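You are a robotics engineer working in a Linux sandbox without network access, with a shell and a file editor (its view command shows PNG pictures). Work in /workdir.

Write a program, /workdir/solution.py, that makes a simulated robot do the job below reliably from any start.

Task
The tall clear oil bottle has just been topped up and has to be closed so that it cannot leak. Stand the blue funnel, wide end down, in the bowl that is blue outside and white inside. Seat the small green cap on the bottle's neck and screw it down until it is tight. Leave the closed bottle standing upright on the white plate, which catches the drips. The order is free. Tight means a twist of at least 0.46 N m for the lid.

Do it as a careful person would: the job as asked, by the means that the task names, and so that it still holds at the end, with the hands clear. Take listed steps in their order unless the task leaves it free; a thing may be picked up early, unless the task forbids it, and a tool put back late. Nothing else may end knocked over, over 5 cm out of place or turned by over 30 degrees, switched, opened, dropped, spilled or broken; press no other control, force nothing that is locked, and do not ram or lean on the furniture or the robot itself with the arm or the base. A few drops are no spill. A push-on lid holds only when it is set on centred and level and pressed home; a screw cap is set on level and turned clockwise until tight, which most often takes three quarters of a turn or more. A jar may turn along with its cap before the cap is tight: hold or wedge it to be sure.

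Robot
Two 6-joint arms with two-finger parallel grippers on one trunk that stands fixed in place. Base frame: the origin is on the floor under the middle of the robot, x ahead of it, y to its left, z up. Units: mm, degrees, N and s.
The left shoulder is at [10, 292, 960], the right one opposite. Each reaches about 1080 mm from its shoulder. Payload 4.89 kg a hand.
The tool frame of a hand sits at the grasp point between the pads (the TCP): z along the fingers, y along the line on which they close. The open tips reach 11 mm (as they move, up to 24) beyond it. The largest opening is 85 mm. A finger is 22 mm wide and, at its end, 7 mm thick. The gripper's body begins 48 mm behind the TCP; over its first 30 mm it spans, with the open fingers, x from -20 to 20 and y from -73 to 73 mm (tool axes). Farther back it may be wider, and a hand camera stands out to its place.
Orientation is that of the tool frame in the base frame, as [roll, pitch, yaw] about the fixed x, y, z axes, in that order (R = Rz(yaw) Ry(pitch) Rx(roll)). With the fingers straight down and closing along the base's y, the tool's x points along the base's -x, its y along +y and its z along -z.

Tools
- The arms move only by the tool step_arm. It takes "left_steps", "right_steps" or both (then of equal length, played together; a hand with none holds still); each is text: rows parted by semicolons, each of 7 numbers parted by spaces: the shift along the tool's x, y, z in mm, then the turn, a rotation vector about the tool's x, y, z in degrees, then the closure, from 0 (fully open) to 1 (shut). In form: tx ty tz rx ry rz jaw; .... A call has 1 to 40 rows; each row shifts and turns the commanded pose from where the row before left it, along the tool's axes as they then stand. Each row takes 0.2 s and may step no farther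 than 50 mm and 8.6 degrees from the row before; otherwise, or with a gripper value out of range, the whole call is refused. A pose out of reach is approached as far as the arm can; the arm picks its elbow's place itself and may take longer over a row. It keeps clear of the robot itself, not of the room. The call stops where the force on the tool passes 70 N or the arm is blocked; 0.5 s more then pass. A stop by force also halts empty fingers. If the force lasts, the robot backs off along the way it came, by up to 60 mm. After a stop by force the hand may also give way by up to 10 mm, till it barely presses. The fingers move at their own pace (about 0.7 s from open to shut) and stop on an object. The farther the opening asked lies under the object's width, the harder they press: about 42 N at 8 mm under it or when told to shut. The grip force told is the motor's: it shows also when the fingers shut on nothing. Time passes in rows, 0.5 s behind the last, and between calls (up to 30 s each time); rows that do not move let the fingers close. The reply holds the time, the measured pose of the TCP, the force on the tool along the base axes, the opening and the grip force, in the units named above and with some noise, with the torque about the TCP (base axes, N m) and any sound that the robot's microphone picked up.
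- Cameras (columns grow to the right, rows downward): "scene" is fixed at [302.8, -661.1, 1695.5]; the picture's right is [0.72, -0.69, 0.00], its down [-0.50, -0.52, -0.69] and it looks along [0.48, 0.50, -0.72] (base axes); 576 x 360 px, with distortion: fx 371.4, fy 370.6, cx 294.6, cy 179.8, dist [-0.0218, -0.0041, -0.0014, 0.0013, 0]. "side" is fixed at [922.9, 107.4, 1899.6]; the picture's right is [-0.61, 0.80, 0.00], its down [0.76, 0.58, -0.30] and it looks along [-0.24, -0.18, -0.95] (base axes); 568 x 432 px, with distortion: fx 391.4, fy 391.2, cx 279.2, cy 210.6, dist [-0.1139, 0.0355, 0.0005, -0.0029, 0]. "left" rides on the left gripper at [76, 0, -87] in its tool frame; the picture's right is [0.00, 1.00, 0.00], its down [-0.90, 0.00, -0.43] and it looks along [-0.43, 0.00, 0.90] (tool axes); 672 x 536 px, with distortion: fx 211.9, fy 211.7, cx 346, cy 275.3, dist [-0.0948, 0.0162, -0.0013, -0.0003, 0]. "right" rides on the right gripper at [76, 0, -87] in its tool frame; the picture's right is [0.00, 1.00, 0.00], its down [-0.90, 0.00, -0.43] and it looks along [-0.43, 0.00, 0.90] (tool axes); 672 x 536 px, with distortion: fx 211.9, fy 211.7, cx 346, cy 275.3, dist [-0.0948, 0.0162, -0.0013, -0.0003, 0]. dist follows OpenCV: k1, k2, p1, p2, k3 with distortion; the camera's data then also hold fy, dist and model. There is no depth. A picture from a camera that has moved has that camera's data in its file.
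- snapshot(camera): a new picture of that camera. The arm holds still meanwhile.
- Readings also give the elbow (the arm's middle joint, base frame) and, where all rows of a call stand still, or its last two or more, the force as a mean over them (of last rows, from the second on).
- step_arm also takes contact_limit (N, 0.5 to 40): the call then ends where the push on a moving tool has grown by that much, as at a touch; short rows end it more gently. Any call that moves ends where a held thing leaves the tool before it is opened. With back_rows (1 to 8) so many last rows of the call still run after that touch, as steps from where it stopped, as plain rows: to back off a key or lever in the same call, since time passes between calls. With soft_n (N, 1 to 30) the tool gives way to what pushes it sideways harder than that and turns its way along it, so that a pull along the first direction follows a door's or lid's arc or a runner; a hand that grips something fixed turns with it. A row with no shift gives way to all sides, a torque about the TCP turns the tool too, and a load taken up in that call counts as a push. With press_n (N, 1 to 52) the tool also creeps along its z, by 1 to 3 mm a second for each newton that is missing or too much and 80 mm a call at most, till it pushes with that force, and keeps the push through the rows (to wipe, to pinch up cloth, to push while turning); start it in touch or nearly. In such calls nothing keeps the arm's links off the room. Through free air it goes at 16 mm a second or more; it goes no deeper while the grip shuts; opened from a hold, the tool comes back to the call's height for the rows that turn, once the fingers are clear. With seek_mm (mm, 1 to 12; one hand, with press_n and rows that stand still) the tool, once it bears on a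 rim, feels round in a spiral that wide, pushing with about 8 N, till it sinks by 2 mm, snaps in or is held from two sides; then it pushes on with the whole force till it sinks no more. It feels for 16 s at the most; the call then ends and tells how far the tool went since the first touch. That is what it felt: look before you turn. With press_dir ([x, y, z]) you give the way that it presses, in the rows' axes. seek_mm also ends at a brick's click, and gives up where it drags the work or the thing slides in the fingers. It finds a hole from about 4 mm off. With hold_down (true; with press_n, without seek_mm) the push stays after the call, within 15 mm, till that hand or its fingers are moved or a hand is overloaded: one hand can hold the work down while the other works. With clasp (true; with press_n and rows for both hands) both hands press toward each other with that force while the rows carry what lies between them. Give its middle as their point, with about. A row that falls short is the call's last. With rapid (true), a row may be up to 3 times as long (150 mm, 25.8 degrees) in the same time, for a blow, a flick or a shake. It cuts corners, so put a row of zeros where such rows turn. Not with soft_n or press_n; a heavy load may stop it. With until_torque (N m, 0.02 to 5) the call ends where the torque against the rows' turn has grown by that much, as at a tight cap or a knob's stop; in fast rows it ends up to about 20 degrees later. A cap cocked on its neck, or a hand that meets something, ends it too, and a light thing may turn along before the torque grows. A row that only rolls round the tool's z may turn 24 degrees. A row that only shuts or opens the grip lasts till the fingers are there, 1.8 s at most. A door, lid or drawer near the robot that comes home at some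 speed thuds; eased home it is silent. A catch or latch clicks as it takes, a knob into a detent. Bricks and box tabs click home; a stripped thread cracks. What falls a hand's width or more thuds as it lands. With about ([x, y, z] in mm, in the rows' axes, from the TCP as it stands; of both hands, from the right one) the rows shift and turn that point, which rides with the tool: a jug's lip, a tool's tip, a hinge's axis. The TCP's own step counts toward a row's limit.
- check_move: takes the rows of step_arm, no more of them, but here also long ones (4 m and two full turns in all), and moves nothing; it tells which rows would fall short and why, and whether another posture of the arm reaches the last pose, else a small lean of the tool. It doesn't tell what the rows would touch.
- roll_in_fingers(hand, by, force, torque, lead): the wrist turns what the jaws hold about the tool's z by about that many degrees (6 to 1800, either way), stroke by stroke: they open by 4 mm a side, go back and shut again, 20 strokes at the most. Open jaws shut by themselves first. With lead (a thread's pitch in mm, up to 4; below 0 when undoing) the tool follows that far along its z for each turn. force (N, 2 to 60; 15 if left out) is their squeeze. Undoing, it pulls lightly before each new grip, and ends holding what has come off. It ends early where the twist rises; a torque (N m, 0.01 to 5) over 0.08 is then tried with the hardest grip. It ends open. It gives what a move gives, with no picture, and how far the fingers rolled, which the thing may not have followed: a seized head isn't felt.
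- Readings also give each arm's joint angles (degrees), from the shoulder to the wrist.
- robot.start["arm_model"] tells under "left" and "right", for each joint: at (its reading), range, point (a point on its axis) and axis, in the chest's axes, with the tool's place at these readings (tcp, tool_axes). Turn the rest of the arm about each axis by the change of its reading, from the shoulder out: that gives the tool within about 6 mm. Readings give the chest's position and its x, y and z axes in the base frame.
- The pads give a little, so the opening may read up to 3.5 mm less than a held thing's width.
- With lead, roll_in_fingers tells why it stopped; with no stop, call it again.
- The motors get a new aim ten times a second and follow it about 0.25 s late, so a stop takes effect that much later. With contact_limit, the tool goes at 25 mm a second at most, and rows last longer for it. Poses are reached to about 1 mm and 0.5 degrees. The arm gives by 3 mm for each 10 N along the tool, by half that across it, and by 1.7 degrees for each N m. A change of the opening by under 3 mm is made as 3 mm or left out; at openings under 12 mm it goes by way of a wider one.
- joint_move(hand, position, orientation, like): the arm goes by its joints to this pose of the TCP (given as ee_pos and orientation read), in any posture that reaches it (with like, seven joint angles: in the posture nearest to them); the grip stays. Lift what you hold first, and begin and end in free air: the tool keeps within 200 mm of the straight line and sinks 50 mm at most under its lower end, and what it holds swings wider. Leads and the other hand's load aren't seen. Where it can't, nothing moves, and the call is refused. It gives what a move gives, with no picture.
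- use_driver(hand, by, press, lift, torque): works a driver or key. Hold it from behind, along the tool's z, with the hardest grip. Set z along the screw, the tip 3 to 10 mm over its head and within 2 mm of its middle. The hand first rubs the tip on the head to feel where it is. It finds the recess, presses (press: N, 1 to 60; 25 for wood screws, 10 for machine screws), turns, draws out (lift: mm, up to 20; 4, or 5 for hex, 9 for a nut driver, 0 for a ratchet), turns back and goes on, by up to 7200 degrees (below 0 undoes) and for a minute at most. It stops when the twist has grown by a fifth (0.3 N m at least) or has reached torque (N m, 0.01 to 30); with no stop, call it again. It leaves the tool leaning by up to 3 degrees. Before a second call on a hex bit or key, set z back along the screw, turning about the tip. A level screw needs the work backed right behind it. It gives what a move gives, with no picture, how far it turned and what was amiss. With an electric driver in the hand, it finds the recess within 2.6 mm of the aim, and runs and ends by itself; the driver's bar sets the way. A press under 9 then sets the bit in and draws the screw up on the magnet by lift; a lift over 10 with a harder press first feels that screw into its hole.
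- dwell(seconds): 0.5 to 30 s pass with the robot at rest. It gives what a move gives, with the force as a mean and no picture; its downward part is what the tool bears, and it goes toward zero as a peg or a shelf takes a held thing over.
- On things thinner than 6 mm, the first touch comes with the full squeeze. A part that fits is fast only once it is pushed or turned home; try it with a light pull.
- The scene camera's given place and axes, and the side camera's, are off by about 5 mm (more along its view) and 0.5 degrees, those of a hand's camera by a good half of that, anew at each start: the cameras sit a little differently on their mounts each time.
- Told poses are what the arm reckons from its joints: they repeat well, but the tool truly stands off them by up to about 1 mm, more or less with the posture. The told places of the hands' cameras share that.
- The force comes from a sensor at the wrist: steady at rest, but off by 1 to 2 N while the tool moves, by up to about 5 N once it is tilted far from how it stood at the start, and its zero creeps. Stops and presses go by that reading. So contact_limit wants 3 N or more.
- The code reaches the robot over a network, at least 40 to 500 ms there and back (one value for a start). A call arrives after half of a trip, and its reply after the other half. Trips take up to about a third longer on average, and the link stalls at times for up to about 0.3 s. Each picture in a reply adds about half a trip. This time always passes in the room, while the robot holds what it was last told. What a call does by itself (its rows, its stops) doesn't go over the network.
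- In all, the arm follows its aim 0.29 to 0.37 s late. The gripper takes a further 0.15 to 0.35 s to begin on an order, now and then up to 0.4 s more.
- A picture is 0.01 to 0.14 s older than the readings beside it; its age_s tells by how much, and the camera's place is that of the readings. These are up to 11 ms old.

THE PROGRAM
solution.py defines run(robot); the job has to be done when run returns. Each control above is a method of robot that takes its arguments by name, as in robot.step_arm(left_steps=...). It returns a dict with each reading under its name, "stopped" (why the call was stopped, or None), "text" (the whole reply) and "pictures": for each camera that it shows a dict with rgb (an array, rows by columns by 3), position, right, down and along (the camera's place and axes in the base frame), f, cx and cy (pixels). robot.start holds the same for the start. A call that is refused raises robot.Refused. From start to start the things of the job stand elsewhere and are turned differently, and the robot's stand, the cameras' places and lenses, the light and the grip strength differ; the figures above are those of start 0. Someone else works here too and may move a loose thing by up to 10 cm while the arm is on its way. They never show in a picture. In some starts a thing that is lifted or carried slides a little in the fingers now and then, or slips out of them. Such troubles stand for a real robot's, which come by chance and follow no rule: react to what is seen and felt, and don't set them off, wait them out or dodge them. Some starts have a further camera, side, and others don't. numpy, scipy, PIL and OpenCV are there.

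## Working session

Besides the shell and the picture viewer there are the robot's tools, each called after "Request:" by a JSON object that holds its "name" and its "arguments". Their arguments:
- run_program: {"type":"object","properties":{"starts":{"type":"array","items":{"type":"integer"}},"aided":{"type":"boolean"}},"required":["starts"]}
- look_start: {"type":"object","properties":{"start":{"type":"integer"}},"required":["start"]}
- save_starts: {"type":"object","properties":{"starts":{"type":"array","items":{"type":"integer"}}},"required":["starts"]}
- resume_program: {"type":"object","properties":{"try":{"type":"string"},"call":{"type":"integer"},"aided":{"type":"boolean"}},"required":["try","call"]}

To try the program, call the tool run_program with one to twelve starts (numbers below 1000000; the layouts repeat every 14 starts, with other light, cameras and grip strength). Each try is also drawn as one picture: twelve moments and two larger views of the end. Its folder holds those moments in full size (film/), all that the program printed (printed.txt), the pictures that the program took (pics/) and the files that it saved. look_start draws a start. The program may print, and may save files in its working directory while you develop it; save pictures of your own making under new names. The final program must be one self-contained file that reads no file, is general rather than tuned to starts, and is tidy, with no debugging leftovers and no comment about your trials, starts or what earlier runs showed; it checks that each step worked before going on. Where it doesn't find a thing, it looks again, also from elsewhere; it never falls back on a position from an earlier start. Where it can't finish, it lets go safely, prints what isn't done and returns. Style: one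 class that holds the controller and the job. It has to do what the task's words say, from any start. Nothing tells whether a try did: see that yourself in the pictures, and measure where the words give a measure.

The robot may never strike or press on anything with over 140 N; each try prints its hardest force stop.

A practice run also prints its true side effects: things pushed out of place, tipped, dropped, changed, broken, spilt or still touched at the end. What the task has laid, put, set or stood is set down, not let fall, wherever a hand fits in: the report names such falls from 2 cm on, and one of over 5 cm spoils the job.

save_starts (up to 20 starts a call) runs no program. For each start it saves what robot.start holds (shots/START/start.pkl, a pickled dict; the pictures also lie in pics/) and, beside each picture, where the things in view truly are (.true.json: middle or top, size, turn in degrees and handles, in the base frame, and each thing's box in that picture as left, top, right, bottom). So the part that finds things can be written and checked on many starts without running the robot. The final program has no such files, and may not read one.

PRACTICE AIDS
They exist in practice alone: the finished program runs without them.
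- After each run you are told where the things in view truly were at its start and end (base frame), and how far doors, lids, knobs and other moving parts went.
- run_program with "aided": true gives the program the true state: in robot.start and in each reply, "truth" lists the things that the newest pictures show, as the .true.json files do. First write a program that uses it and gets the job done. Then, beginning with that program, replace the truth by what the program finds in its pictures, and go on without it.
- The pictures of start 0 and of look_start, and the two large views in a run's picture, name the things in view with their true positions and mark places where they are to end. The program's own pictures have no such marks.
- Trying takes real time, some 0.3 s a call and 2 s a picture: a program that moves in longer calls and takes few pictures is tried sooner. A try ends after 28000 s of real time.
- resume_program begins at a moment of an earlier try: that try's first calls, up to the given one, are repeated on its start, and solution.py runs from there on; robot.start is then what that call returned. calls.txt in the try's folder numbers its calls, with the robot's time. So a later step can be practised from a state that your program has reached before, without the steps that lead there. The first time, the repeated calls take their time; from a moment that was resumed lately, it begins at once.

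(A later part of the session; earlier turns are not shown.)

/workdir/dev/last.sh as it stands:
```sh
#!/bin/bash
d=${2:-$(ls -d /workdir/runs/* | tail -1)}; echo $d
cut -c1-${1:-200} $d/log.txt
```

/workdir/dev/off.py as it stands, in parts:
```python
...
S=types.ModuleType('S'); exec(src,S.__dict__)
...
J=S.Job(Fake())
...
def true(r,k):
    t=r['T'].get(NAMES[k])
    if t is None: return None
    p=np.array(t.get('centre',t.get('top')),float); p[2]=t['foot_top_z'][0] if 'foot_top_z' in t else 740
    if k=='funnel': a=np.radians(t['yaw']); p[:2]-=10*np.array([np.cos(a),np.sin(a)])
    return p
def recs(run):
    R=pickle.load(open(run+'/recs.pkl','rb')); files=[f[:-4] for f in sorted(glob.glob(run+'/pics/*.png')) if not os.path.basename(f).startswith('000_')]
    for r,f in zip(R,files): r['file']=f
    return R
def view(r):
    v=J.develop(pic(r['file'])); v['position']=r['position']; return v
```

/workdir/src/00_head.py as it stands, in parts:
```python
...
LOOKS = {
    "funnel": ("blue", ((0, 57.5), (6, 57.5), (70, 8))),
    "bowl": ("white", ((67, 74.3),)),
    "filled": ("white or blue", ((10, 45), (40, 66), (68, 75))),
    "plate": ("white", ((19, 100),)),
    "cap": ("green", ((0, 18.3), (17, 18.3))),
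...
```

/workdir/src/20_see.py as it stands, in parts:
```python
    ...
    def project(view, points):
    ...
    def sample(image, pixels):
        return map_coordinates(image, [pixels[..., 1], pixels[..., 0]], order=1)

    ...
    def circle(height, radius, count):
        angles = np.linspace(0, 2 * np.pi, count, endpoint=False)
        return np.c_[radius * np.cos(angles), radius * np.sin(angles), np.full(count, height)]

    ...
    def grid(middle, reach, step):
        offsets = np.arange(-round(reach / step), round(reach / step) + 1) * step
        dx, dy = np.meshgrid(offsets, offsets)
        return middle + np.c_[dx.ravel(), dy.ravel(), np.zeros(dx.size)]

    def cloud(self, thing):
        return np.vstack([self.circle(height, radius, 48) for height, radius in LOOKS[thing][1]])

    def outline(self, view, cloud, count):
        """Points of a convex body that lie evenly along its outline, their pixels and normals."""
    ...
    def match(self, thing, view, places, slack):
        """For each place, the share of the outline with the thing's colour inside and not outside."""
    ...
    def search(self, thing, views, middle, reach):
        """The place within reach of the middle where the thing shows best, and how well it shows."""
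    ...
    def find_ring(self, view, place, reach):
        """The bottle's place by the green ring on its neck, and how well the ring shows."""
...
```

```bash
cd /workdir && dev/last.sh 250 runs/017_start59 | head -40; grep -h "lined up" runs/017_*/log.txt | cut -c1-230
```

```text
runs/017_start59
3 survey plate[-4. -1.] bowl[-7. -5.] bottle[-4. -3.] funnel[-5.1 -4.1] cap[nan nan] missing [] on neck False | funnel:[713.1 133.1 740. ] yaw -135.0 tilt 0 bottle tilt 0
18 table 740.8
22 survey plate[-1. -7.] bowl[-4.  1.] bottle[-1. -3.] funnel[-2.1 -1.1] cap[nan nan] missing [] on neck False | funnel:[713.1 133.1 740. ] yaw -135.0 tilt 0 bottle tilt 0
27   locate funnel [-4.2  1.1  0.8] q 0.92 look 5
31   locate funnel [0.4 1.4 0.8] q 0.93 look 6
34   locate funnel [-2.2  0.7  0.8] q 0.94 look 7
37   locate funnel [-1.8 -2.   0.8] q 0.94 look 8
37 round left funnel err [-0.5 -0.5  0.8] mount [-3.  -0.3  3.8]
44   locate plate [ 2.8 -1.   0.9] q 1.00 look 9
48   locate plate [-0.3 -1.3  0.8] q 1.00 look 10
51   locate plate [ 1.2 -0.6  0.8] q 1.00 look 11
55   locate plate [1.2 1.  0.8] q 1.00 look 12
55 round right plate err [ 0.2 -0.   0.8] mount [1.1 0.7 0.6]
59 close_in funnel left [712.6 132.6 845.8 -23.8  75. ]
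62   locate funnel [ 0.  -0.2  0.8] q 0.86 look 13
64   locate funnel [ 0.1 -0.   0.8] q 0.82 look 14
67 tab -135 true -135.0
70 grip left spout 17.9 33.9 [714.  133.4 846.3 -23.7  74.8]
77   locate bowl [-1.  -0.6  0.8] q 0.40 look 15
78   locate bowl [-0.3 -0.3  0.8] q 0.43 look 16
78 lined up; foot err [ 0.3  1.2 -0.1] offset [   0.2    0.6 -107.5] bias 0.9 tab -109 funnel:[770.8 458.6 840. ] yaw -106.0 tilt 0 bowl:[769. 452. 740.] yaw 136.0 tilt None
83 touch left [771.5 459.2 911.6   2.7  75.2] True [-0.3, 1.4, 1.1]
91 survey plate[ 0.2 -6. ] bowl[-0.3  0.7] bottle[-4.  0.] funnel[-27.  -48.9] cap[-0.5 -3. ] missing [] on neck False | funnel:[774.8 464.6 748. ] yaw -106.0 tilt 30 bottle tilt 0
94 carry left [ 858.    87.  1016.8  -22.7   55. ] [ 812.2   38.  1016.8  -26.9   55. ] [ 766.5  -11.  1016.8  -31.4   55. ]
94 close_in bottle left [ 858.    87.  1002.8  -22.7   55. ]
97   locate bottle [2.4 0.2 0.8] q 0.46 look 19
99   locate bottle [2.  0.4 0.8] q 0.48 look 20
106 grip left neck 32.4 33.6 [ 863.4   87.7 1003.1  -22.7   54.7]
113 touch left [ 766.   -11.2 1003.7  -31.5   55.1] True [1.1, -1.5, -3.9]
120 survey plate[ 0.2 -6. ] bowl[-0.3  0.7] bottle[-1.   0.8] funnel[-27.  -48.9] cap[-0.5 -3. ] missing [] on neck False | funnel:[774.8 464.6 748. ] yaw -106.0 tilt 30 bottle tilt 0
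126   locate cap [ 0.4 -0.3  0.8] q 1.00 look 23
130   locate cap [-0.3 -0.   0.8] q 1.00 look 24
133   locate cap [-0.  -0.3  0.8] q 1.00 look 25
133 round right cap err [0.2 0.1 0.8] mount [-0.3  0.3 -0.1]
134   locate cap [-0.   0.   0.8] q 1.00 look 26
141 grip right cap 36.3 33.4 [ 679.9 -150.1  765.9   23.1   90.2]
141 cap in hand 23.8 true [-0.2  0.1 25.9] 0
147   locate bottle [-0.6  0.2  0.8] q 0.61 look 28
150   locate bottle [-0.4  0.2  0.8] q 0.60 look 29
264 lined up; foot err [-0.5  0.   0.7] offset [  -0.    -0.4 -104.8] bias 0.5 tab 29 funnel:[731.9 238.8 840. ] yaw 25.0 tilt 0 bowl:[739. 243. 740.] yaw -140.0 tilt None
92 lined up; foot err [ 1.2 -0.5 -1.9] offset [   1.3   -0.2 -107.4] bias 1.6 tab -157 funnel:[876.9 257.5 841. ] yaw -153.0 tilt 0 bowl:[869. 254. 740.] yaw -9.0 tilt None
77 lined up; foot err [ 2.  -0.3 -2.8] offset [   0.9   -0.2 -107.3] bias -1.1 tab 10 funnel:[742.2 282.3 839. ] yaw 10.0 tilt 0 bowl:[751. 285. 740.] yaw -165.0 tilt None
94 lined up; foot err [ 0.8 -0.1 -0.1] offset [   1.2    0.2 -105.9] bias 1.6 tab 127 funnel:[613.4 279.3 841. ] yaw 130.0 tilt 0 bowl:[608. 287. 740.] yaw 175.0 tilt None
78 lined up; foot err [ 0.3  1.2 -0.1] offset [   0.2    0.6 -107.5] bias 0.9 tab -109 funnel:[770.8 458.6 840. ] yaw -106.0 tilt 0 bowl:[769. 452. 740.] yaw 136.0 tilt None
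81 lined up; foot err [-1.2  0.7  0.2] offset [   1.3    0.5 -105.3] bias 4.5 tab -21 funnel:[681.7 263.7 838. ] yaw -22.0 tilt 0 bowl:[690. 261. 740.] yaw -121.0 tilt None
93 lined up; foot err [ 1.  -0.4 -1.5] offset [   1.2   -0.5 -107.3] bias 3.8 tab 69 funnel:[782.4 354.7 839. ] yaw 69.0 tilt 0 bowl:[787. 363. 740.] yaw -119.0 tilt None
95 lined up; foot err [ 1.4  0.3 -1.4] offset [   0.3    0.1 -106.9] bias 3.1 tab -177 funnel:[807.9 424.  839. ] yaw -174.0 tilt 0 bowl:[799. 424. 740.] yaw 124.0 tilt None
76 lined up; foot err [ 1.4 -1.1 -0.1] offset [   1.1   -0.7 -105.3] bias 5.4 tab 3 funnel:[716.1 449.6 840. ] yaw 8.0 tilt 0 bowl:[727. 451. 740.] yaw 75.0 tilt None
76 lined up; foot err [ 1.8  0.7 -0.8] offset [   1.2    1.1 -106.1] bias 4.6 tab -66 funnel:[746.1 460.2 840. ] yaw -67.0 tilt 0 bowl:[751. 453. 740.] yaw -107.0 tilt None
89 lined up; foot err [ 2.1  0.4 -2.2] offset [   2.2   -0.4 -107. ] bias -3.8 tab -114 funnel:[714.1 322.1 838. ] yaw -114.0 tilt 0 bowl:[710. 314. 740.] yaw 143.0 tilt None
88 lined up; foot err [ 0.4 -0.2 -0.7] offset [   1.3    0.1 -106.5] bias 2.1 tab -107 funnel:[810.3 343.5 838. ] yaw -109.0 tilt 0 bowl:[808. 336. 740.] yaw -55.0 tilt None
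```

View /workdir/runs/017_start59/film.png

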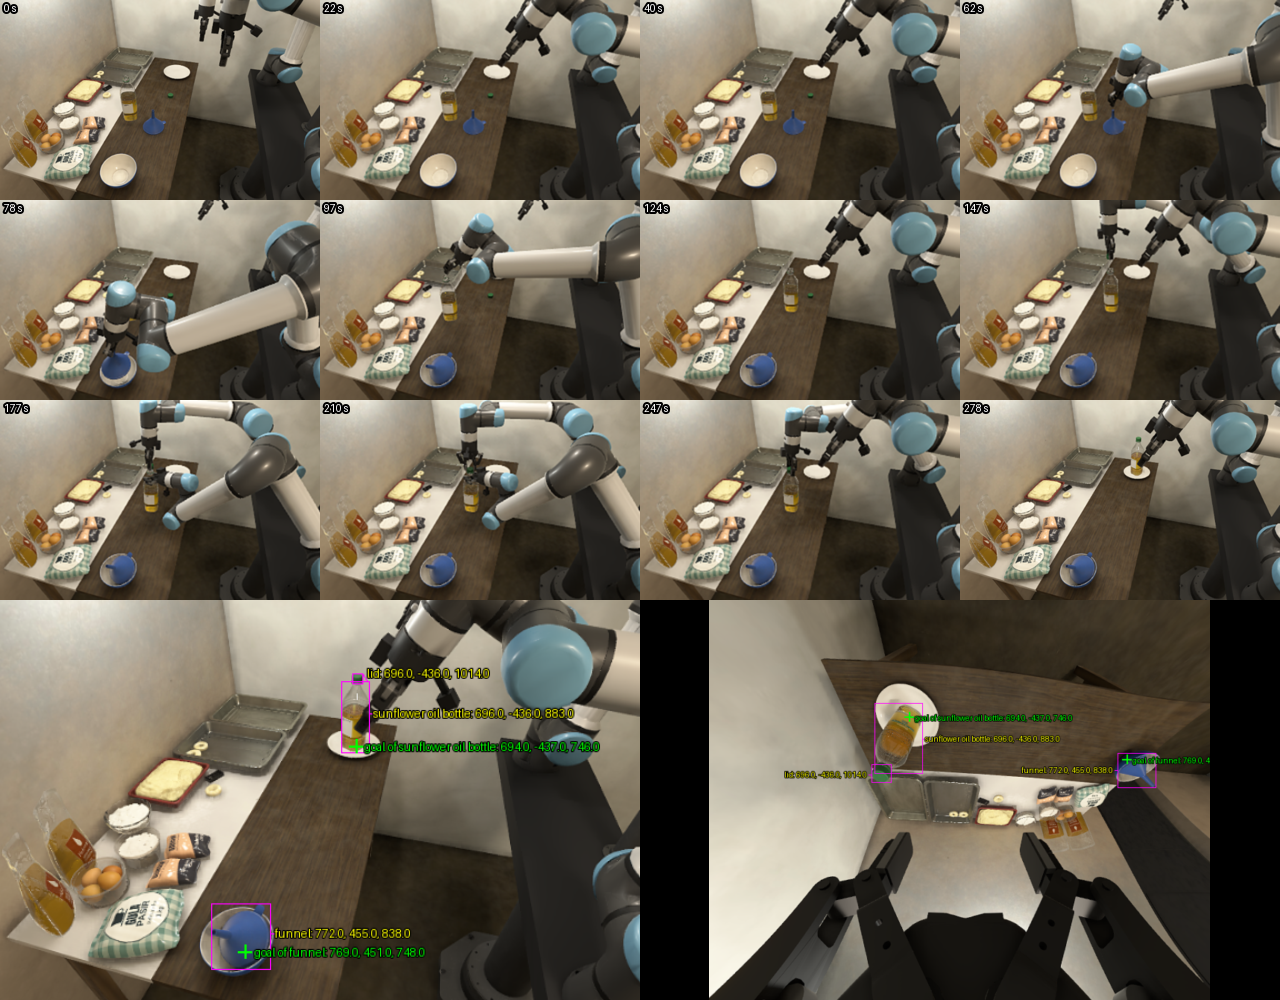

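```bash
cd /workdir && cat /tmp/dbg.py | tail -30; awk '$2>66 && $2<92' runs/017_start59/calls.txt; grep -h -A1 "lined up" runs/017_*/log.txt | grep touch; grep -h -A2 "lined up" runs/017_*/log.txt | grep -o "| funnel.*"
```

```text
def run(robot):
    j=Job(robot); j.heading['right']=-85; j.opening={'left':0,'right':0}
    for h,d in (('right',78),('left',100)):
        print(h,j.pose(h).round(1),j.state[h+'_ft_force']); j.set_jaws(h,85); print(j.pose(h).round(1),j.state[h+'_ft_force'],j.state[h+'_grip_width'],j.state['time'])
        g=j.backed(j.pose(h),d); print(j.follow(h,[g],15),g.round(1),j.pose(h).round(1),j.state['text'][-200:])
40 67.0 s step_arm
41 68.8 s step_arm
42 70.2 s step_arm
43 72.5 s step_arm
44 76.9 s step_arm
45 77.0 s snapshot
46 78.2 s step_arm
47 78.3 s snapshot
48 83.3 s step_arm
49 84.9 s step_arm
50 87.1 s step_arm
51 89.9 s step_arm
52 90.9 s step_arm
53 91.0 s snapshot
54 91.1 s snapshot
270 touch left [729.7 239.5 903.6 -14.7  49.9] True [-1.7, -1.6, -0.9]
98 touch left [877.1 257.  903.  -12.   74.9] True [0.6, -0.9, 2.4]
82 touch left [742.  282.5 903.2 -10.9  75.2] True [-0.8, -0.5, 1.5]
100 touch left [613.2 279.  903.  -13.3  74.9] True [-0.6, 0.7, -0.2]
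83 touch left [771.5 459.2 911.6   2.7  75.2] True [-0.3, 1.4, 1.1]
86 touch left [678.3 264.2 901.5 -14.2  75. ] True [-1.7, -0.5, 1.0]
100 touch left [782.2 354.5 903.9  -4.4  75.1] True [0.2, -0.3, 0.8]
101 touch left [809.7 424.5 902.6   0.   74.8] True [1.8, 0.1, 0.8]
81 touch left [717.  449.  903.3   2.5  74.7] True [0.0, -0.7, 1.1]
82 touch left [746.6 461.  902.1   3.   74.9] True [0.7, 1.4, 1.1]
95 touch left [714.8 323.1 901.9  -9.6  74.8] True [0.4, -0.6, -1.1]
94 touch left [810.1 343.5 904.   -6.3  75. ] True [0.2, 0.1, 0.8]
| funnel:[730.9 239.8 797. ] yaw 25.0 tilt 0 bottle tilt 0
| funnel:[877.8 256.7 795. ] yaw -152.0 tilt 1 bottle tilt 0
| funnel:[742.2 282.3 797. ] yaw 10.0 tilt 1 bottle tilt 0
| funnel:[613.4 278.3 798. ] yaw 130.0 tilt 0 bottle tilt 0
| funnel:[774.8 464.6 748. ] yaw -106.0 tilt 30 bottle tilt 0
| funnel:[681.7 263.7 795. ] yaw -22.0 tilt 1 bottle tilt 0
| funnel:[782.4 354.7 798. ] yaw 69.0 tilt 1 bottle tilt 0
| funnel:[808.9 425.  797. ] yaw -174.0 tilt 0 bottle tilt 0
| funnel:[717.1 448.6 798. ] yaw 8.0 tilt 0 bottle tilt 0
| funnel:[745.9 460.1 795. ] yaw -66.0 tilt 1 bottle tilt 0
| funnel:[714.2 323.1 797. ] yaw -115.0 tilt 0 bottle tilt 0
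| funnel:[810.3 343.5 796. ] yaw -109.0 tilt 2 bottle tilt 0
```

```bash
cd /workdir && for n in 56 62; do dev/last.sh 200 runs/017_start$n | grep -B6 -A3 SETBACK; done; dev/last.sh 200 runs/017_start65 | grep -A30 "cap in hand" | tail -32
```

```text
92 lined up; foot err [ 1.2 -0.5 -1.9] offset [   1.3   -0.2 -107.4] bias 1.6 tab -157 funnel:[876.9 257.5 841. ] yaw -153.0 tilt 0 bowl:[869. 254. 740.] yaw -9.0 tilt None
98 touch left [877.1 257.  903.  -12.   74.9] True [0.6, -0.9, 2.4]
107 survey plate[ 0.2 -0.1] bowl[0.6 2.9] bottle[-50.   2.] funnel[3.8 0.2] cap[3.  0.5] missing [] on neck False | funnel:[877.8 256.7 795. ] yaw -152.0 tilt 1 bottle tilt 0
111 carry left [ 840.    48.  1016.3  -25.5   55. ] [ 813.7    1.7 1016.3  -29.    55. ] [ 787.3  -44.6 1016.3  -32.6   55. ]
111 close_in bottle left [ 840.    48.  1002.3  -25.5   55. ]
114   locate bottle [ 1.  -0.8  0.3] q 0.57 look 19
114 SETBACK the bottle has moved | {'left': None, 'right': None} {'left': 85.1, 'right': 85.1} ['cap:[ 780. -200.  740.] yaw -90.0 tilt 0', 'funnel:[877.8 256.7 795. ] yaw -152.0 tilt 1', 'bottle:[890
118 survey plate[ 0.2 -0.1] bowl[0.6 2.9] bottle[-50.    2.2] funnel[3.8 0.2] cap[3.  0.5] missing [] on neck False | funnel:[877.8 256.7 795. ] yaw -152.0 tilt 1 bottle tilt 0
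123 carry left [ 840.    48.2 1016.3  -25.5   55. ] [ 787.3  -44.6 1016.3  -32.6   55. ] [ 787.3  -44.6 1016.3  -32.6   55. ]
123 close_in bottle left [ 840.    48.2 1002.3  -25.5   55. ]
126   locate bottle [ 0.4 -0.6  0.3] q 0.54 look 22
126 SETBACK the bottle has moved | {'left': None, 'right': None} {'left': 85.1, 'right': 85.1} ['cap:[ 780. -200.  740.] yaw -90.0 tilt 0', 'funnel:[877.8 256.7 795. ] yaw -152.0 tilt 1', 'bottle:[890
131 survey plate[ 0.2 -0.1] bowl[0.6 2.9] bottle[ 3.4 -0.6] funnel[3.8 0.2] cap[3.  0.5] missing [] on neck False | funnel:[877.8 256.7 795. ] yaw -152.0 tilt 1 bottle tilt 0
135 carry left [ 893.4   45.4 1016.3  -24.2   55. ] [ 847.9  -14.6 1016.3  -28.9   55. ] [ 802.3  -74.6 1016.3  -33.7   55. ]
135 close_in bottle left [ 893.4   45.4 1002.3  -24.2   55. ]
54   locate plate [ 0.6 -2.8  0.5] q 1.00 look 11
58   locate plate [ 1.2 -1.1  0.5] q 1.00 look 12
58 round right plate err [ 0.  -1.6  0.5] mount [0.6 1.1 0.7]
62 close_in funnel left [734.1 193.2 845.5 -18.6  75. ]
65   locate funnel [-0.2 -0.2  0.5] q 0.88 look 13
67   locate funnel [-0.1 -1.1  0.5] q 0.00 look 14
67 SETBACK the funnel has moved | {'left': None, 'right': None} {'left': 55.1, 'right': 85.1} ['cap:[ 780. -150.  740.] yaw -90.0 tilt 0', 'funnel:[757.4 127.6 740. ] yaw 160.0 tilt 0', 'bottle:[943. 
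71 survey plate[-3.  -4.6] bowl[ 2. -4.] bottle[ 2. -7.] funnel[-0.1 -4.1] cap[ 0.  -4.5] missing [] on neck False | funnel:[757.4 127.6 740. ] yaw 160.0 tilt 0 bottle tilt 0
75 close_in funnel left [757.3 123.4 845.5 -23.   75. ]
78   locate funnel [-0.5 -0.2  0.5] q 0.88 look 17
--
198 cap in hand 29.4 true [-1.1  0.5 25.3] 0
205   locate bottle [-1.  -2.6  0.5] q 0.48 look 36
208   locate bottle [-1.6 -2.2  0.5] q 0.50 look 37
212   locate bottle [-0.8 -2.4  0.5] q 0.50 look 38
220 grip left shoulder 58.1 43.5 [775.  -30.2 965.4 -32.7  19.3]
221   locate bottle [40.9 -0.5  0.5] q 0.40 look 39
221 SETBACK the bottle has moved | {'left': None, 'right': ('cap', array([ -0. ,  -0. , -24.5]))} {'left': 58.1, 'right': 36.3} ['cap:[ 774.  -29. 1078.] yaw -164.0 tilt 0', 'funnel:[808.9 425.  797. 
232 touch right [ 780.6 -153.   765.4    5.6   89.9] True [0.2, 0.2, 0.4]
247 survey plate[-3.  -4.6] bowl[ 0.5 -3.9] bottle[2.9 4.5] funnel[ 2.5 -4.9] cap[   4.9 -127.3] missing [] on neck False | funnel:[808.9 425.  797. ] yaw -174.0 tilt 0 bottle tilt 0
255   locate cap [ 0.1 -2.3  0.5] q 1.00 look 42
144   locate bottle [-0.9 -0.1  0.3] q 0.60 look 26
152 grip left shoulder 62.4 30.1 [ 840.9 -246.6  961.1  -40.3   19.8]
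154   locate bottle [-1.1  0.3  0.3] q 0.64 look 27
159   locate bottle [-0.7 -1.2  0.3] q 0.67 look 28
165   locate bottle [ 1.  -1.   0.3] q 0.80 look 29
165 round right bottle err [-0.  -0.3  0.3] mount [-0.9 -0.5 -0.4]
167 cap in hand 25.7 true [-0.1  0.4 23.5] 1
174 touch right [ 841.4 -247.7 1024.   170.    90.4] True [0.0, 0.0, 1.0]
176 press {'press_n': 9} [ 841.5 -247.9 1024.   170.1   90.5] [-1.5, 1.3, 9.8]
180   roll 50 z 1023.5 Mz 0.02 F [-1.8, 2.2, 7.2]
183   roll 50 z 1023.0 Mz 0.05 F [-2.4, 1.6, 8.0]
186   roll 50 z 1022.4 Mz 0.05 F [-1.0, 0.9, 7.9]
190   roll 50 z 1021.9 Mz 0.03 F [-2.9, 0.5, 9.0]
192   roll 12 z 1021.8 Mz 0.05 F [-3.2, 0.9, 8.1]
194   roll 12 z 1021.6 Mz 0.05 F [-3.0, 0.8, 6.9]
196   roll 12 z 1021.5 Mz 0.05 F [-2.5, -0.5, 7.8]
198   roll 12 z 1021.4 Mz 0.2 F [-3.4, 1.3, 9.0]
201   roll 11 z 1020.7 Mz 0.45 F [-2.1, 1.2, 16.1]
203   roll 5 z 1020.6 Mz 0.64 F [-1.9, 1.0, 16.4]
205   roll 2 z 1020.5 Mz 0.6 F [-2.0, -0.3, 16.1]
207   roll 2 z 1020.3 Mz 0.58 F [-1.3, -0.3, 16.1]
208   roll 3 z 1020.2 Mz 0.65 F [-3.6, -1.4, 14.5]
210   roll 2 z 1020.2 Mz 0.59 F [-5.1, 1.0, 16.7]
229 survey plate[0.5 3.1] bowl[ 2.  -3.4] bottle[1.  1.7] funnel[ 0.8 -6.4] cap[1.  1.7] missing [] on neck True | funnel:[714.2 323.1 797. ] yaw -115.0 tilt 0 bottle tilt 0
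234 carry right [ 842.  -245.3 1039.3   12.6   85. ] [ 766.7 -385.1 1039.3    2.8   85. ] [ 691.5 -524.9 1039.3   -9.4   85. ]
234 close_in bottle right [ 842.  -245.3 1007.3   12.6   85. ]
236   locate bottle [-0.4  0.2  0.3] q 1.00 look 33
239   locate bottle [-1.2 -0.   0.3] q 1.00 look 34
247 grip right neck 36.4 29.7 [ 839.6 -247.2 1007.6   12.6   85.2]
256   locate plate [ 0.3 -0.5  0.3] q 0.74 look 35
260 touch right [ 692.  -525.6 1014.1   -9.1   84.8] True [0.3, 0.4, -4.7]
268 survey plate[0.3 2.5] bowl[ 2.  -3.4] bottle[3.  3.4] funnel[ 0.8 -6.4] cap[3.  3.4] missing [] on neck True | funnel:[714.2 323.1 797. ] yaw -115.0 tilt 0 bottle tilt 0
```

```bash
cd /workdir && cat > dev/t_ring.py <<'EOF'
import sys; sys.path.insert(0,'/workdir/dev')
from off import *
for run in sorted(glob.glob('/workdir/runs/01[57]_*')):
    R=recs(run); out=[]
    sv=[r for r in R if 'survey' in r['caller'][-1] or 'survey' in r['caller'][-2]]
    for a,b in list(zip(sv[0::2],sv[1::2]))[:5]:
        t=true(b,'bottle'); c=true(b,'cap')
        if c is not None and c[2]>900: continue
        V=[view(a),view(b)]
        p,s=J.search('bottle',V,t*[1,1,0]+[5,-5,740],130)
        ring=J.circle(S.RING,S.RING_RADIUS,48)
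        pl=J.grid(p,70,2.0)
        sc=np.array([J.sample(v['ring'],J.project(v,pl[:,None]+ring)).mean(1) for v in V])
        i=np.argmax(sc.sum(0)); far=np.linalg.norm(pl-t,axis=1)>15
        out.append(f"{np.linalg.norm((p-t)[:2]):3.0f}/{s:.2f}->{np.linalg.norm((pl[i]-t)[:2]):3.0f} ({sc[0,i]:.2f},{sc[1,i]:.2f}|{sc.sum(0)[far].max():.2f})")
    print(run[-7:],' '.join(out))
EOF
python3 dev/t_ring.py
```

```text
start43   8/0.35->  1 (0.34,0.21|0.33)   8/0.35->  1 (0.31,0.22|0.36)   8/0.34->  2 (0.35,0.22|0.26)  11/0.34->  3 (0.27,0.18|0.27)   8/0.15->  4 (0.51,0.56|0.39)
start44  12/0.30->  5 (0.31,0.03|0.16)  12/0.30->  5 (0.28,0.05|0.15)   8/0.30->  1 (0.24,0.05|0.16)   7/0.35->  1 (0.45,0.23|0.25)
start45   3/0.26->  4 (0.30,0.07|0.26)   3/0.26->  4 (0.39,0.06|0.17)   7/0.28->  1 (0.37,0.19|0.25)   1/0.25->  1 (0.58,0.29|0.34)
start46  16/0.25->  2 (0.60,0.77|0.22)  16/0.27->  2 (0.61,0.78|0.24)  16/0.27->  2 (0.62,0.79|0.24)  13/0.21->  1 (0.61,0.74|0.23)  16/0.27->  2 (0.61,0.73|0.22)
start47   8/0.34->  5 (0.42,0.38|0.31)   8/0.34->  4 (0.44,0.36|0.30)   2/0.32->  1 (0.42,0.27|0.34)   5/0.32->  3 (0.37,0.38|0.30)   5/0.33->  1 (0.33,0.33|0.30)
start48   4/0.33->  4 (0.52,0.48|0.53)   4/0.34->  4 (0.48,0.40|0.45)   2/0.33->  1 (0.51,0.46|0.44)   2/0.32->  1 (0.48,0.45|0.44)   2/0.33->  2 (0.58,0.46|0.48)
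start49   3/0.32->  7 (0.56,0.08|0.39)   3/0.31->  6 (0.51,0.07|0.33)   2/0.33->  5 (0.45,0.18|0.23)   2/0.33->  4 (0.47,0.07|0.22)   2/0.36->  2 (0.56,0.44|0.28)
start50   9/0.30->  4 (0.41,0.38|0.48)   8/0.30->  3 (0.36,0.42|0.45)   8/0.31->  2 (0.42,0.39|0.38)   7/0.35->  1 (0.55,0.31|0.36)   8/0.35->  0 (0.50,0.59|0.37)
start51   8/0.33->  4 (0.44,0.56|0.33)   8/0.33->  4 (0.47,0.54|0.42)   5/0.34->  1 (0.43,0.55|0.25)
start52  16/0.29-> 12 (0.29,0.12|0.35)  16/0.29->  3 (0.11,0.38|0.36)  12/0.31->  4 (0.14,0.32|0.30)   2/0.38->  2 (0.53,0.46|0.22)
start53   7/0.21-> 69 (0.02,0.38|0.40)   7/0.21-> 69 (0.00,0.39|0.39)   7/0.25->  5 (0.13,0.29|0.36)   1/0.23->  4 (0.38,0.40|0.25)
start54  17/0.30->  4 (0.20,0.51|0.49)  17/0.28->  4 (0.17,0.42|0.56)  11/0.31->  2 (0.27,0.55|0.45)   8/0.34->  0 (0.50,0.66|0.28)
start55   5/0.25->  2 (0.42,0.60|0.39)   8/0.29->  2 (0.45,0.59|0.35)  11/0.29->  1 (0.45,0.59|0.33)
start56   8/0.28->  6 (0.37,0.23|0.35)   8/0.28->  8 (0.34,0.32|0.29)   2/0.29->  6 (0.33,0.28|0.25)   2/0.28->  4 (0.35,0.26|0.23)   2/0.28->  4 (0.35,0.26|0.25)
start57  12/0.33->  9 (0.24,0.34|0.36)  12/0.34->  5 (0.36,0.35|0.40)  11/0.34->  1 (0.34,0.32|0.32)   7/0.22->  1 (0.54,0.46|0.41)  10/0.27->  0 (0.52,0.49|0.34)
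start58   9/0.33->  5 (0.48,0.32|0.35)   9/0.34->  5 (0.47,0.31|0.34)   8/0.34->  4 (0.45,0.35|0.34)   5/0.24->  3 (0.52,0.43|0.28)
start59   2/0.34->  6 (0.04,0.17|0.19)   2/0.35->  4 (0.02,0.21|0.14)   4/0.32->  4 (0.07,0.16|0.14)   2/0.35->  4 (0.21,0.23|0.20)
start60   4/0.32->  4 (0.53,0.74|0.18)   1/0.36->  3 (0.51,0.74|0.20)   4/0.34->  4 (0.52,0.72|0.19)   2/0.39->  3 (0.49,0.80|0.18)   8/0.27->  4 (0.66,0.71|0.20)
start61  15/0.33->  5 (0.23,0.35|0.49)  15/0.32->  5 (0.25,0.38|0.44)   2/0.23->  5 (0.22,0.38|0.44)   9/0.32->  6 (0.20,0.50|0.39)
start62   7/0.35->  4 (0.44,0.19|0.28)   7/0.35->  4 (0.43,0.23|0.31)   5/0.36->  5 (0.42,0.22|0.29)   5/0.35->  5 (0.52,0.26|0.31)   5/0.34->  5 (0.57,0.29|0.24)
start63   6/0.22->  1 (0.41,0.38|0.27)   6/0.22->  1 (0.38,0.43|0.23)   3/0.29->  3 (0.52,0.32|0.21)   2/0.30->  3 (0.60,0.59|0.28)
start64   8/0.34->  1 (0.44,0.28|0.48)   8/0.34->  2 (0.42,0.28|0.49)   8/0.34->  2 (0.39,0.29|0.38)   3/0.43->  0 (0.16,0.43|0.24)
start65   5/0.39->  5 (0.43,0.62|0.35)   5/0.41->  5 (0.39,0.62|0.34)   5/0.40->  1 (0.35,0.54|0.40)
start66  14/0.32->  4 (0.25,0.18|0.34)  14/0.32->  4 (0.26,0.17|0.32)  11/0.32->  2 (0.25,0.11|0.30)   8/0.35->  0 (0.53,0.27|0.33)   5/0.35->  1 (0.63,0.43|0.22)
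```

```bash
cd /workdir && cat > dev/t_b56.py <<'EOF'
import sys; sys.path.insert(0,'/workdir/dev')
from off import *
R=recs('/workdir/runs/017_start56')
a,b=R[16],R[17]; print(a['caller'],a['n'],b['n'])
t=true(b,'bottle'); ims=[]
for r in (a,b):
    v=view(r); im=v['rgb'].copy(); y=np.repeat((v['yellow']*255).astype(np.uint8)[...,None],3,2)
    c=J.project(v,t+[0,0,130]).astype(int)
    row=[]
    for I in (im,y):
        I=cv2.resize(np.ascontiguousarray(I[c[1]-70:c[1]+70,c[0]-70:c[0]+70]),None,fx=4,fy=4,interpolation=cv2.INTER_CUBIC)
        for p,col in ((t,(0,255,0)),(t+[-50,2,0],(255,0,0))):
            _,px,_=J.outline(v,J.cloud('bottle')+p,32)
            for q in px: cv2.circle(I,tuple(((q-c+70+.5)*4).astype(int)),2,col,-1)
        row.append(I)
    ims.append(np.hstack(row))
    print([round(J.match('bottle',v,np.array([t+[dx,0,0]]),6)[0],2) for dx in range(-70,40,6)])
cv2.imwrite('/tmp/b56.png',np.vstack(ims)[...,::-1])
EOF
python3 dev/t_b56.py
```

```text
['<module>', 'run', 'run', 'survey'] 17 18
[np.float64(0.09), np.float64(0.15), np.float64(0.19), np.float64(0.22), np.float64(0.22), np.float64(0.21), np.float64(0.19), np.float64(0.16), np.float64(0.09), np.float64(0.06), np.float64(0.09), np.float64(0.2), np.float64(0.29), np.float64(0.26), np.float64(0.15), np.float64(0.07), np.float64(0.04), np.float64(0.04), np.float64(0.05)]
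[np.float64(0.02), np.float64(0.1), np.float64(0.19), np.float64(0.28), np.float64(0.27), np.float64(0.23), np.float64(0.12), np.float64(0.05), np.float64(0.03), np.float64(0.07), np.float64(0.13), np.float64(0.2), np.float64(0.22), np.float64(0.21), np.float64(0.14), np.float64(0.07), np.float64(0.05), np.float64(0.05), np.float64(0.06)]
```

View /tmp/b56.png

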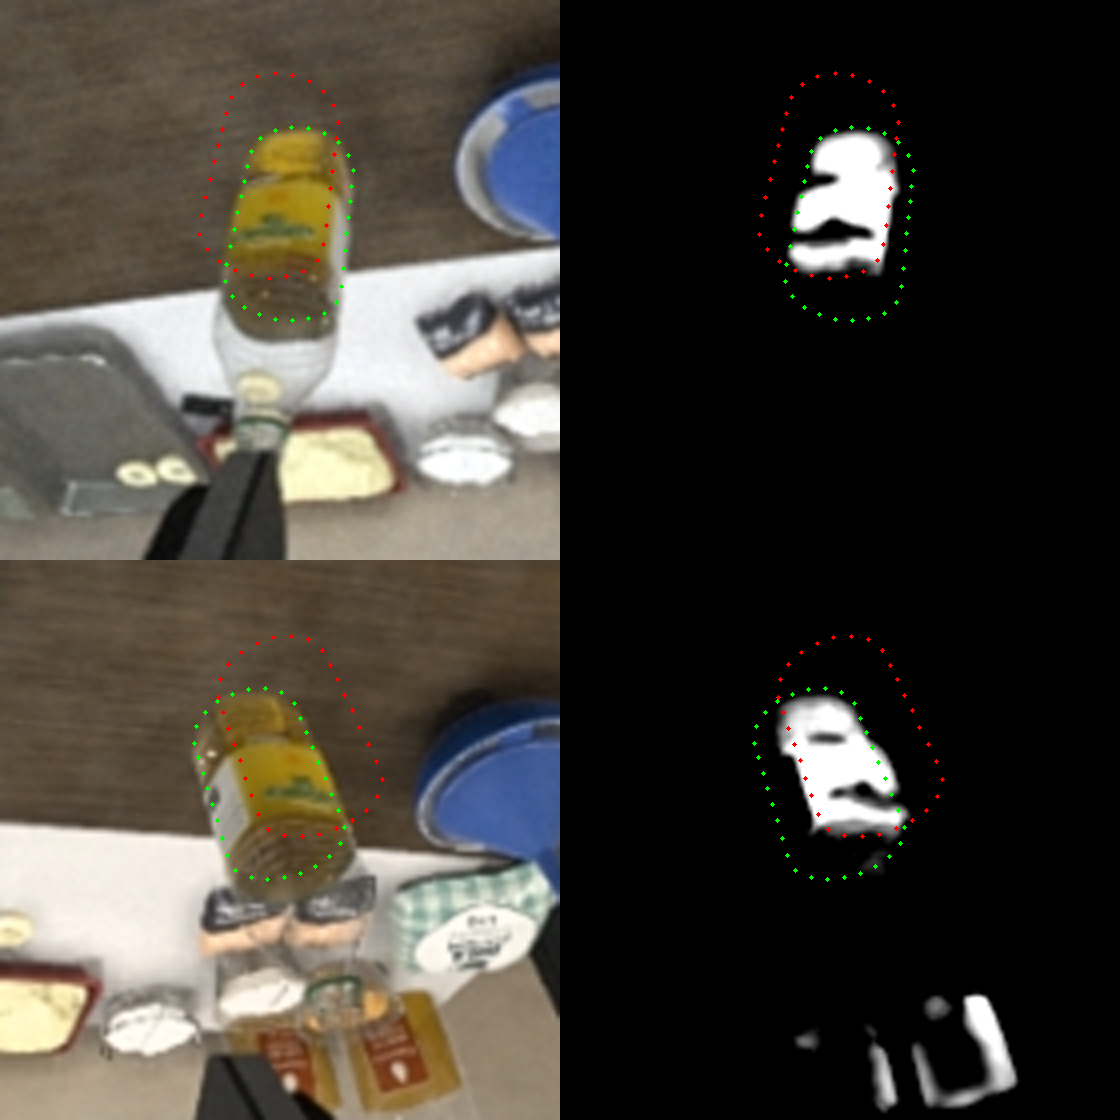

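```bash
cd /workdir && cat > dev/t_ring2.py <<'EOF'
import sys; sys.path.insert(0,'/workdir/dev')
from off import *
from multiprocessing import Pool
def one(run):
    R=recs(run); out=[]
    sv=[r for r in R if 'survey' in r['caller'][-1] or 'survey' in r['caller'][-2]]
    prs=list(zip(sv[0::2],sv[1::2]))
    for a,b in [prs[0]]+prs[2:4]:
        t=true(b,'bottle'); c=true(b,'cap')
        if c is not None and c[2]>900: continue
        V=[view(a),view(b)]
        ring=J.circle(S.RING,S.RING_RADIUS,48)
        pl=J.grid(t*[1,1,0]+[1,-1,740],90,3.0); far=np.linalg.norm(pl-t,axis=1)>22
        sr=sum(J.sample(v['ring'],J.project(v,pl[:,None]+ring)).mean(1) for v in V)
        row=[]
        for top in (70,90,110,130):
            S.LOOKS['bottle']=('yellow',((5,42),(top,42)))
            for slack in (6,9.6):
                sy=sum(J.match('bottle',v,pl,slack) for v in V)
                for w in (0,1):
                    s=sy+w*sr; i=np.argmax(s)
                    row.append((np.linalg.norm((pl[i]-t)[:2]),s[~far].max()-s[far].max(),sy[~far].max()))
        out.append(row)
    return out
with Pool(os.cpu_count()) as P: A=np.array(sum(P.map(one,sorted(glob.glob('/workdir/runs/01[57]_*'))),[]))
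k=0
for top in (70,90,110,130):
    for slack in (6,9.6):
        for w in (0,1):
            e,m,y=A[:,k].T; k+=1
            print(top,slack,w,'err mean %.1f max %.0f'%(e.mean(),e.max()),'margin min %.2f 10%% %.2f mean %.2f'%(m.min(),np.percentile(m,10),m.mean()),'yellow min %.2f mean %.2f'%(y.min(),y.mean()))
EOF
nproc; time python3 dev/t_ring2.py
```

```text
2
70 6 0 err mean 9.8 max 45 margin min -0.04 10% 0.05 mean 0.19 yellow min 0.27 mean 0.68
70 6 1 err mean 4.1 max 13 margin min 0.17 10% 0.36 mean 0.76 yellow min 0.27 mean 0.68
70 9.6 0 err mean 9.1 max 24 margin min -0.01 10% 0.11 mean 0.26 yellow min 0.39 mean 0.92
70 9.6 1 err mean 3.9 max 11 margin min 0.16 10% 0.47 mean 0.87 yellow min 0.39 mean 0.92
90 6 0 err mean 8.3 max 47 margin min -0.00 10% 0.08 mean 0.21 yellow min 0.24 mean 0.67
90 6 1 err mean 3.7 max 14 margin min 0.26 10% 0.39 mean 0.74 yellow min 0.24 mean 0.67
90 9.6 0 err mean 6.6 max 20 margin min 0.01 10% 0.15 mean 0.30 yellow min 0.29 mean 0.92
90 9.6 1 err mean 3.9 max 8 margin min 0.33 10% 0.49 mean 0.86 yellow min 0.29 mean 0.92
110 6 0 err mean 8.7 max 38 margin min -0.09 10% 0.02 mean 0.13 yellow min 0.24 mean 0.56
110 6 1 err mean 4.0 max 13 margin min 0.16 10% 0.26 mean 0.65 yellow min 0.24 mean 0.56
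110 9.6 0 err mean 7.2 max 32 margin min -0.03 10% 0.06 mean 0.20 yellow min 0.28 mean 0.76
110 9.6 1 err mean 3.8 max 10 margin min 0.18 10% 0.31 mean 0.74 yellow min 0.28 mean 0.76
130 6 0 err mean 8.3 max 50 margin min -0.04 10% 0.03 mean 0.14 yellow min 0.23 mean 0.51
130 6 1 err mean 3.7 max 10 margin min 0.16 10% 0.30 mean 0.67 yellow min 0.23 mean 0.51
130 9.6 0 err mean 6.7 max 47 margin min -0.02 10% 0.08 mean 0.22 yellow min 0.30 mean 0.68
130 9.6 1 err mean 3.7 max 10 margin min 0.23 10% 0.36 mean 0.78 yellow min 0.30 mean 0.68
real	2m3.361s
user	3m52.791s
sys	0m0.639s
```

```bash
cd /workdir && cat > dev/t_b62.py <<'EOF'
import sys; sys.path.insert(0,'/workdir/dev')
from off import *
R=recs('/workdir/runs/017_start62'); ims=[]
for r in R[37],R[38]:
    t=true(r,'bottle'); v=view(r); im=v['rgb'].copy(); y=np.repeat(((v['ring']+1)*127).astype(np.uint8)[...,None],3,2)
    c=J.project(v,t+[0,0,253]).astype(int); row=[]
    for I in (im,y):
        I=cv2.resize(np.ascontiguousarray(I[c[1]-70:c[1]+70,c[0]-70:c[0]+70]),None,fx=4,fy=4,interpolation=cv2.INTER_CUBIC)
        for p,col in ((t,(0,255,0)),(t+[41,0,0],(255,0,0))):
            for q in J.project(v,J.circle(253,17.3,24)+p): cv2.circle(I,tuple(((q-c+70+.5)*4).astype(int)),1,col,-1)
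        row.append(I)
    ims.append(np.hstack(row)); print(J.find_ring(v,t,6),t)
cv2.imwrite('/tmp/b62.png',np.vstack(ims)[...,::-1])
EOF
python3 dev/t_b62.py; grep -h "locate bottle" runs/017_*/log.txt runs/015_*/printed.txt | awk '{print $(NF-2)}' | sort -n | head -40 | tr '\n' ' '
```

```text
(array([775.2, -30.5, 740. ]), np.float32(0.5045381)) [776. -28. 740.]
(array([774.4, -31.3, 740. ]), np.float32(0.42606354)) [775. -30. 740.]
0.38 0.40 0.45 0.46 0.47 0.47 0.48 0.48 0.48 0.48 0.49 0.49 0.50 0.50 0.50 0.50 0.50 0.51 0.51 0.51 0.51 0.51 0.51 0.52 0.52 0.52 0.52 0.53 0.53 0.53 0.53 0.53 0.54 0.54 0.54 0.54 0.54 0.55 0.55 0.55 
```

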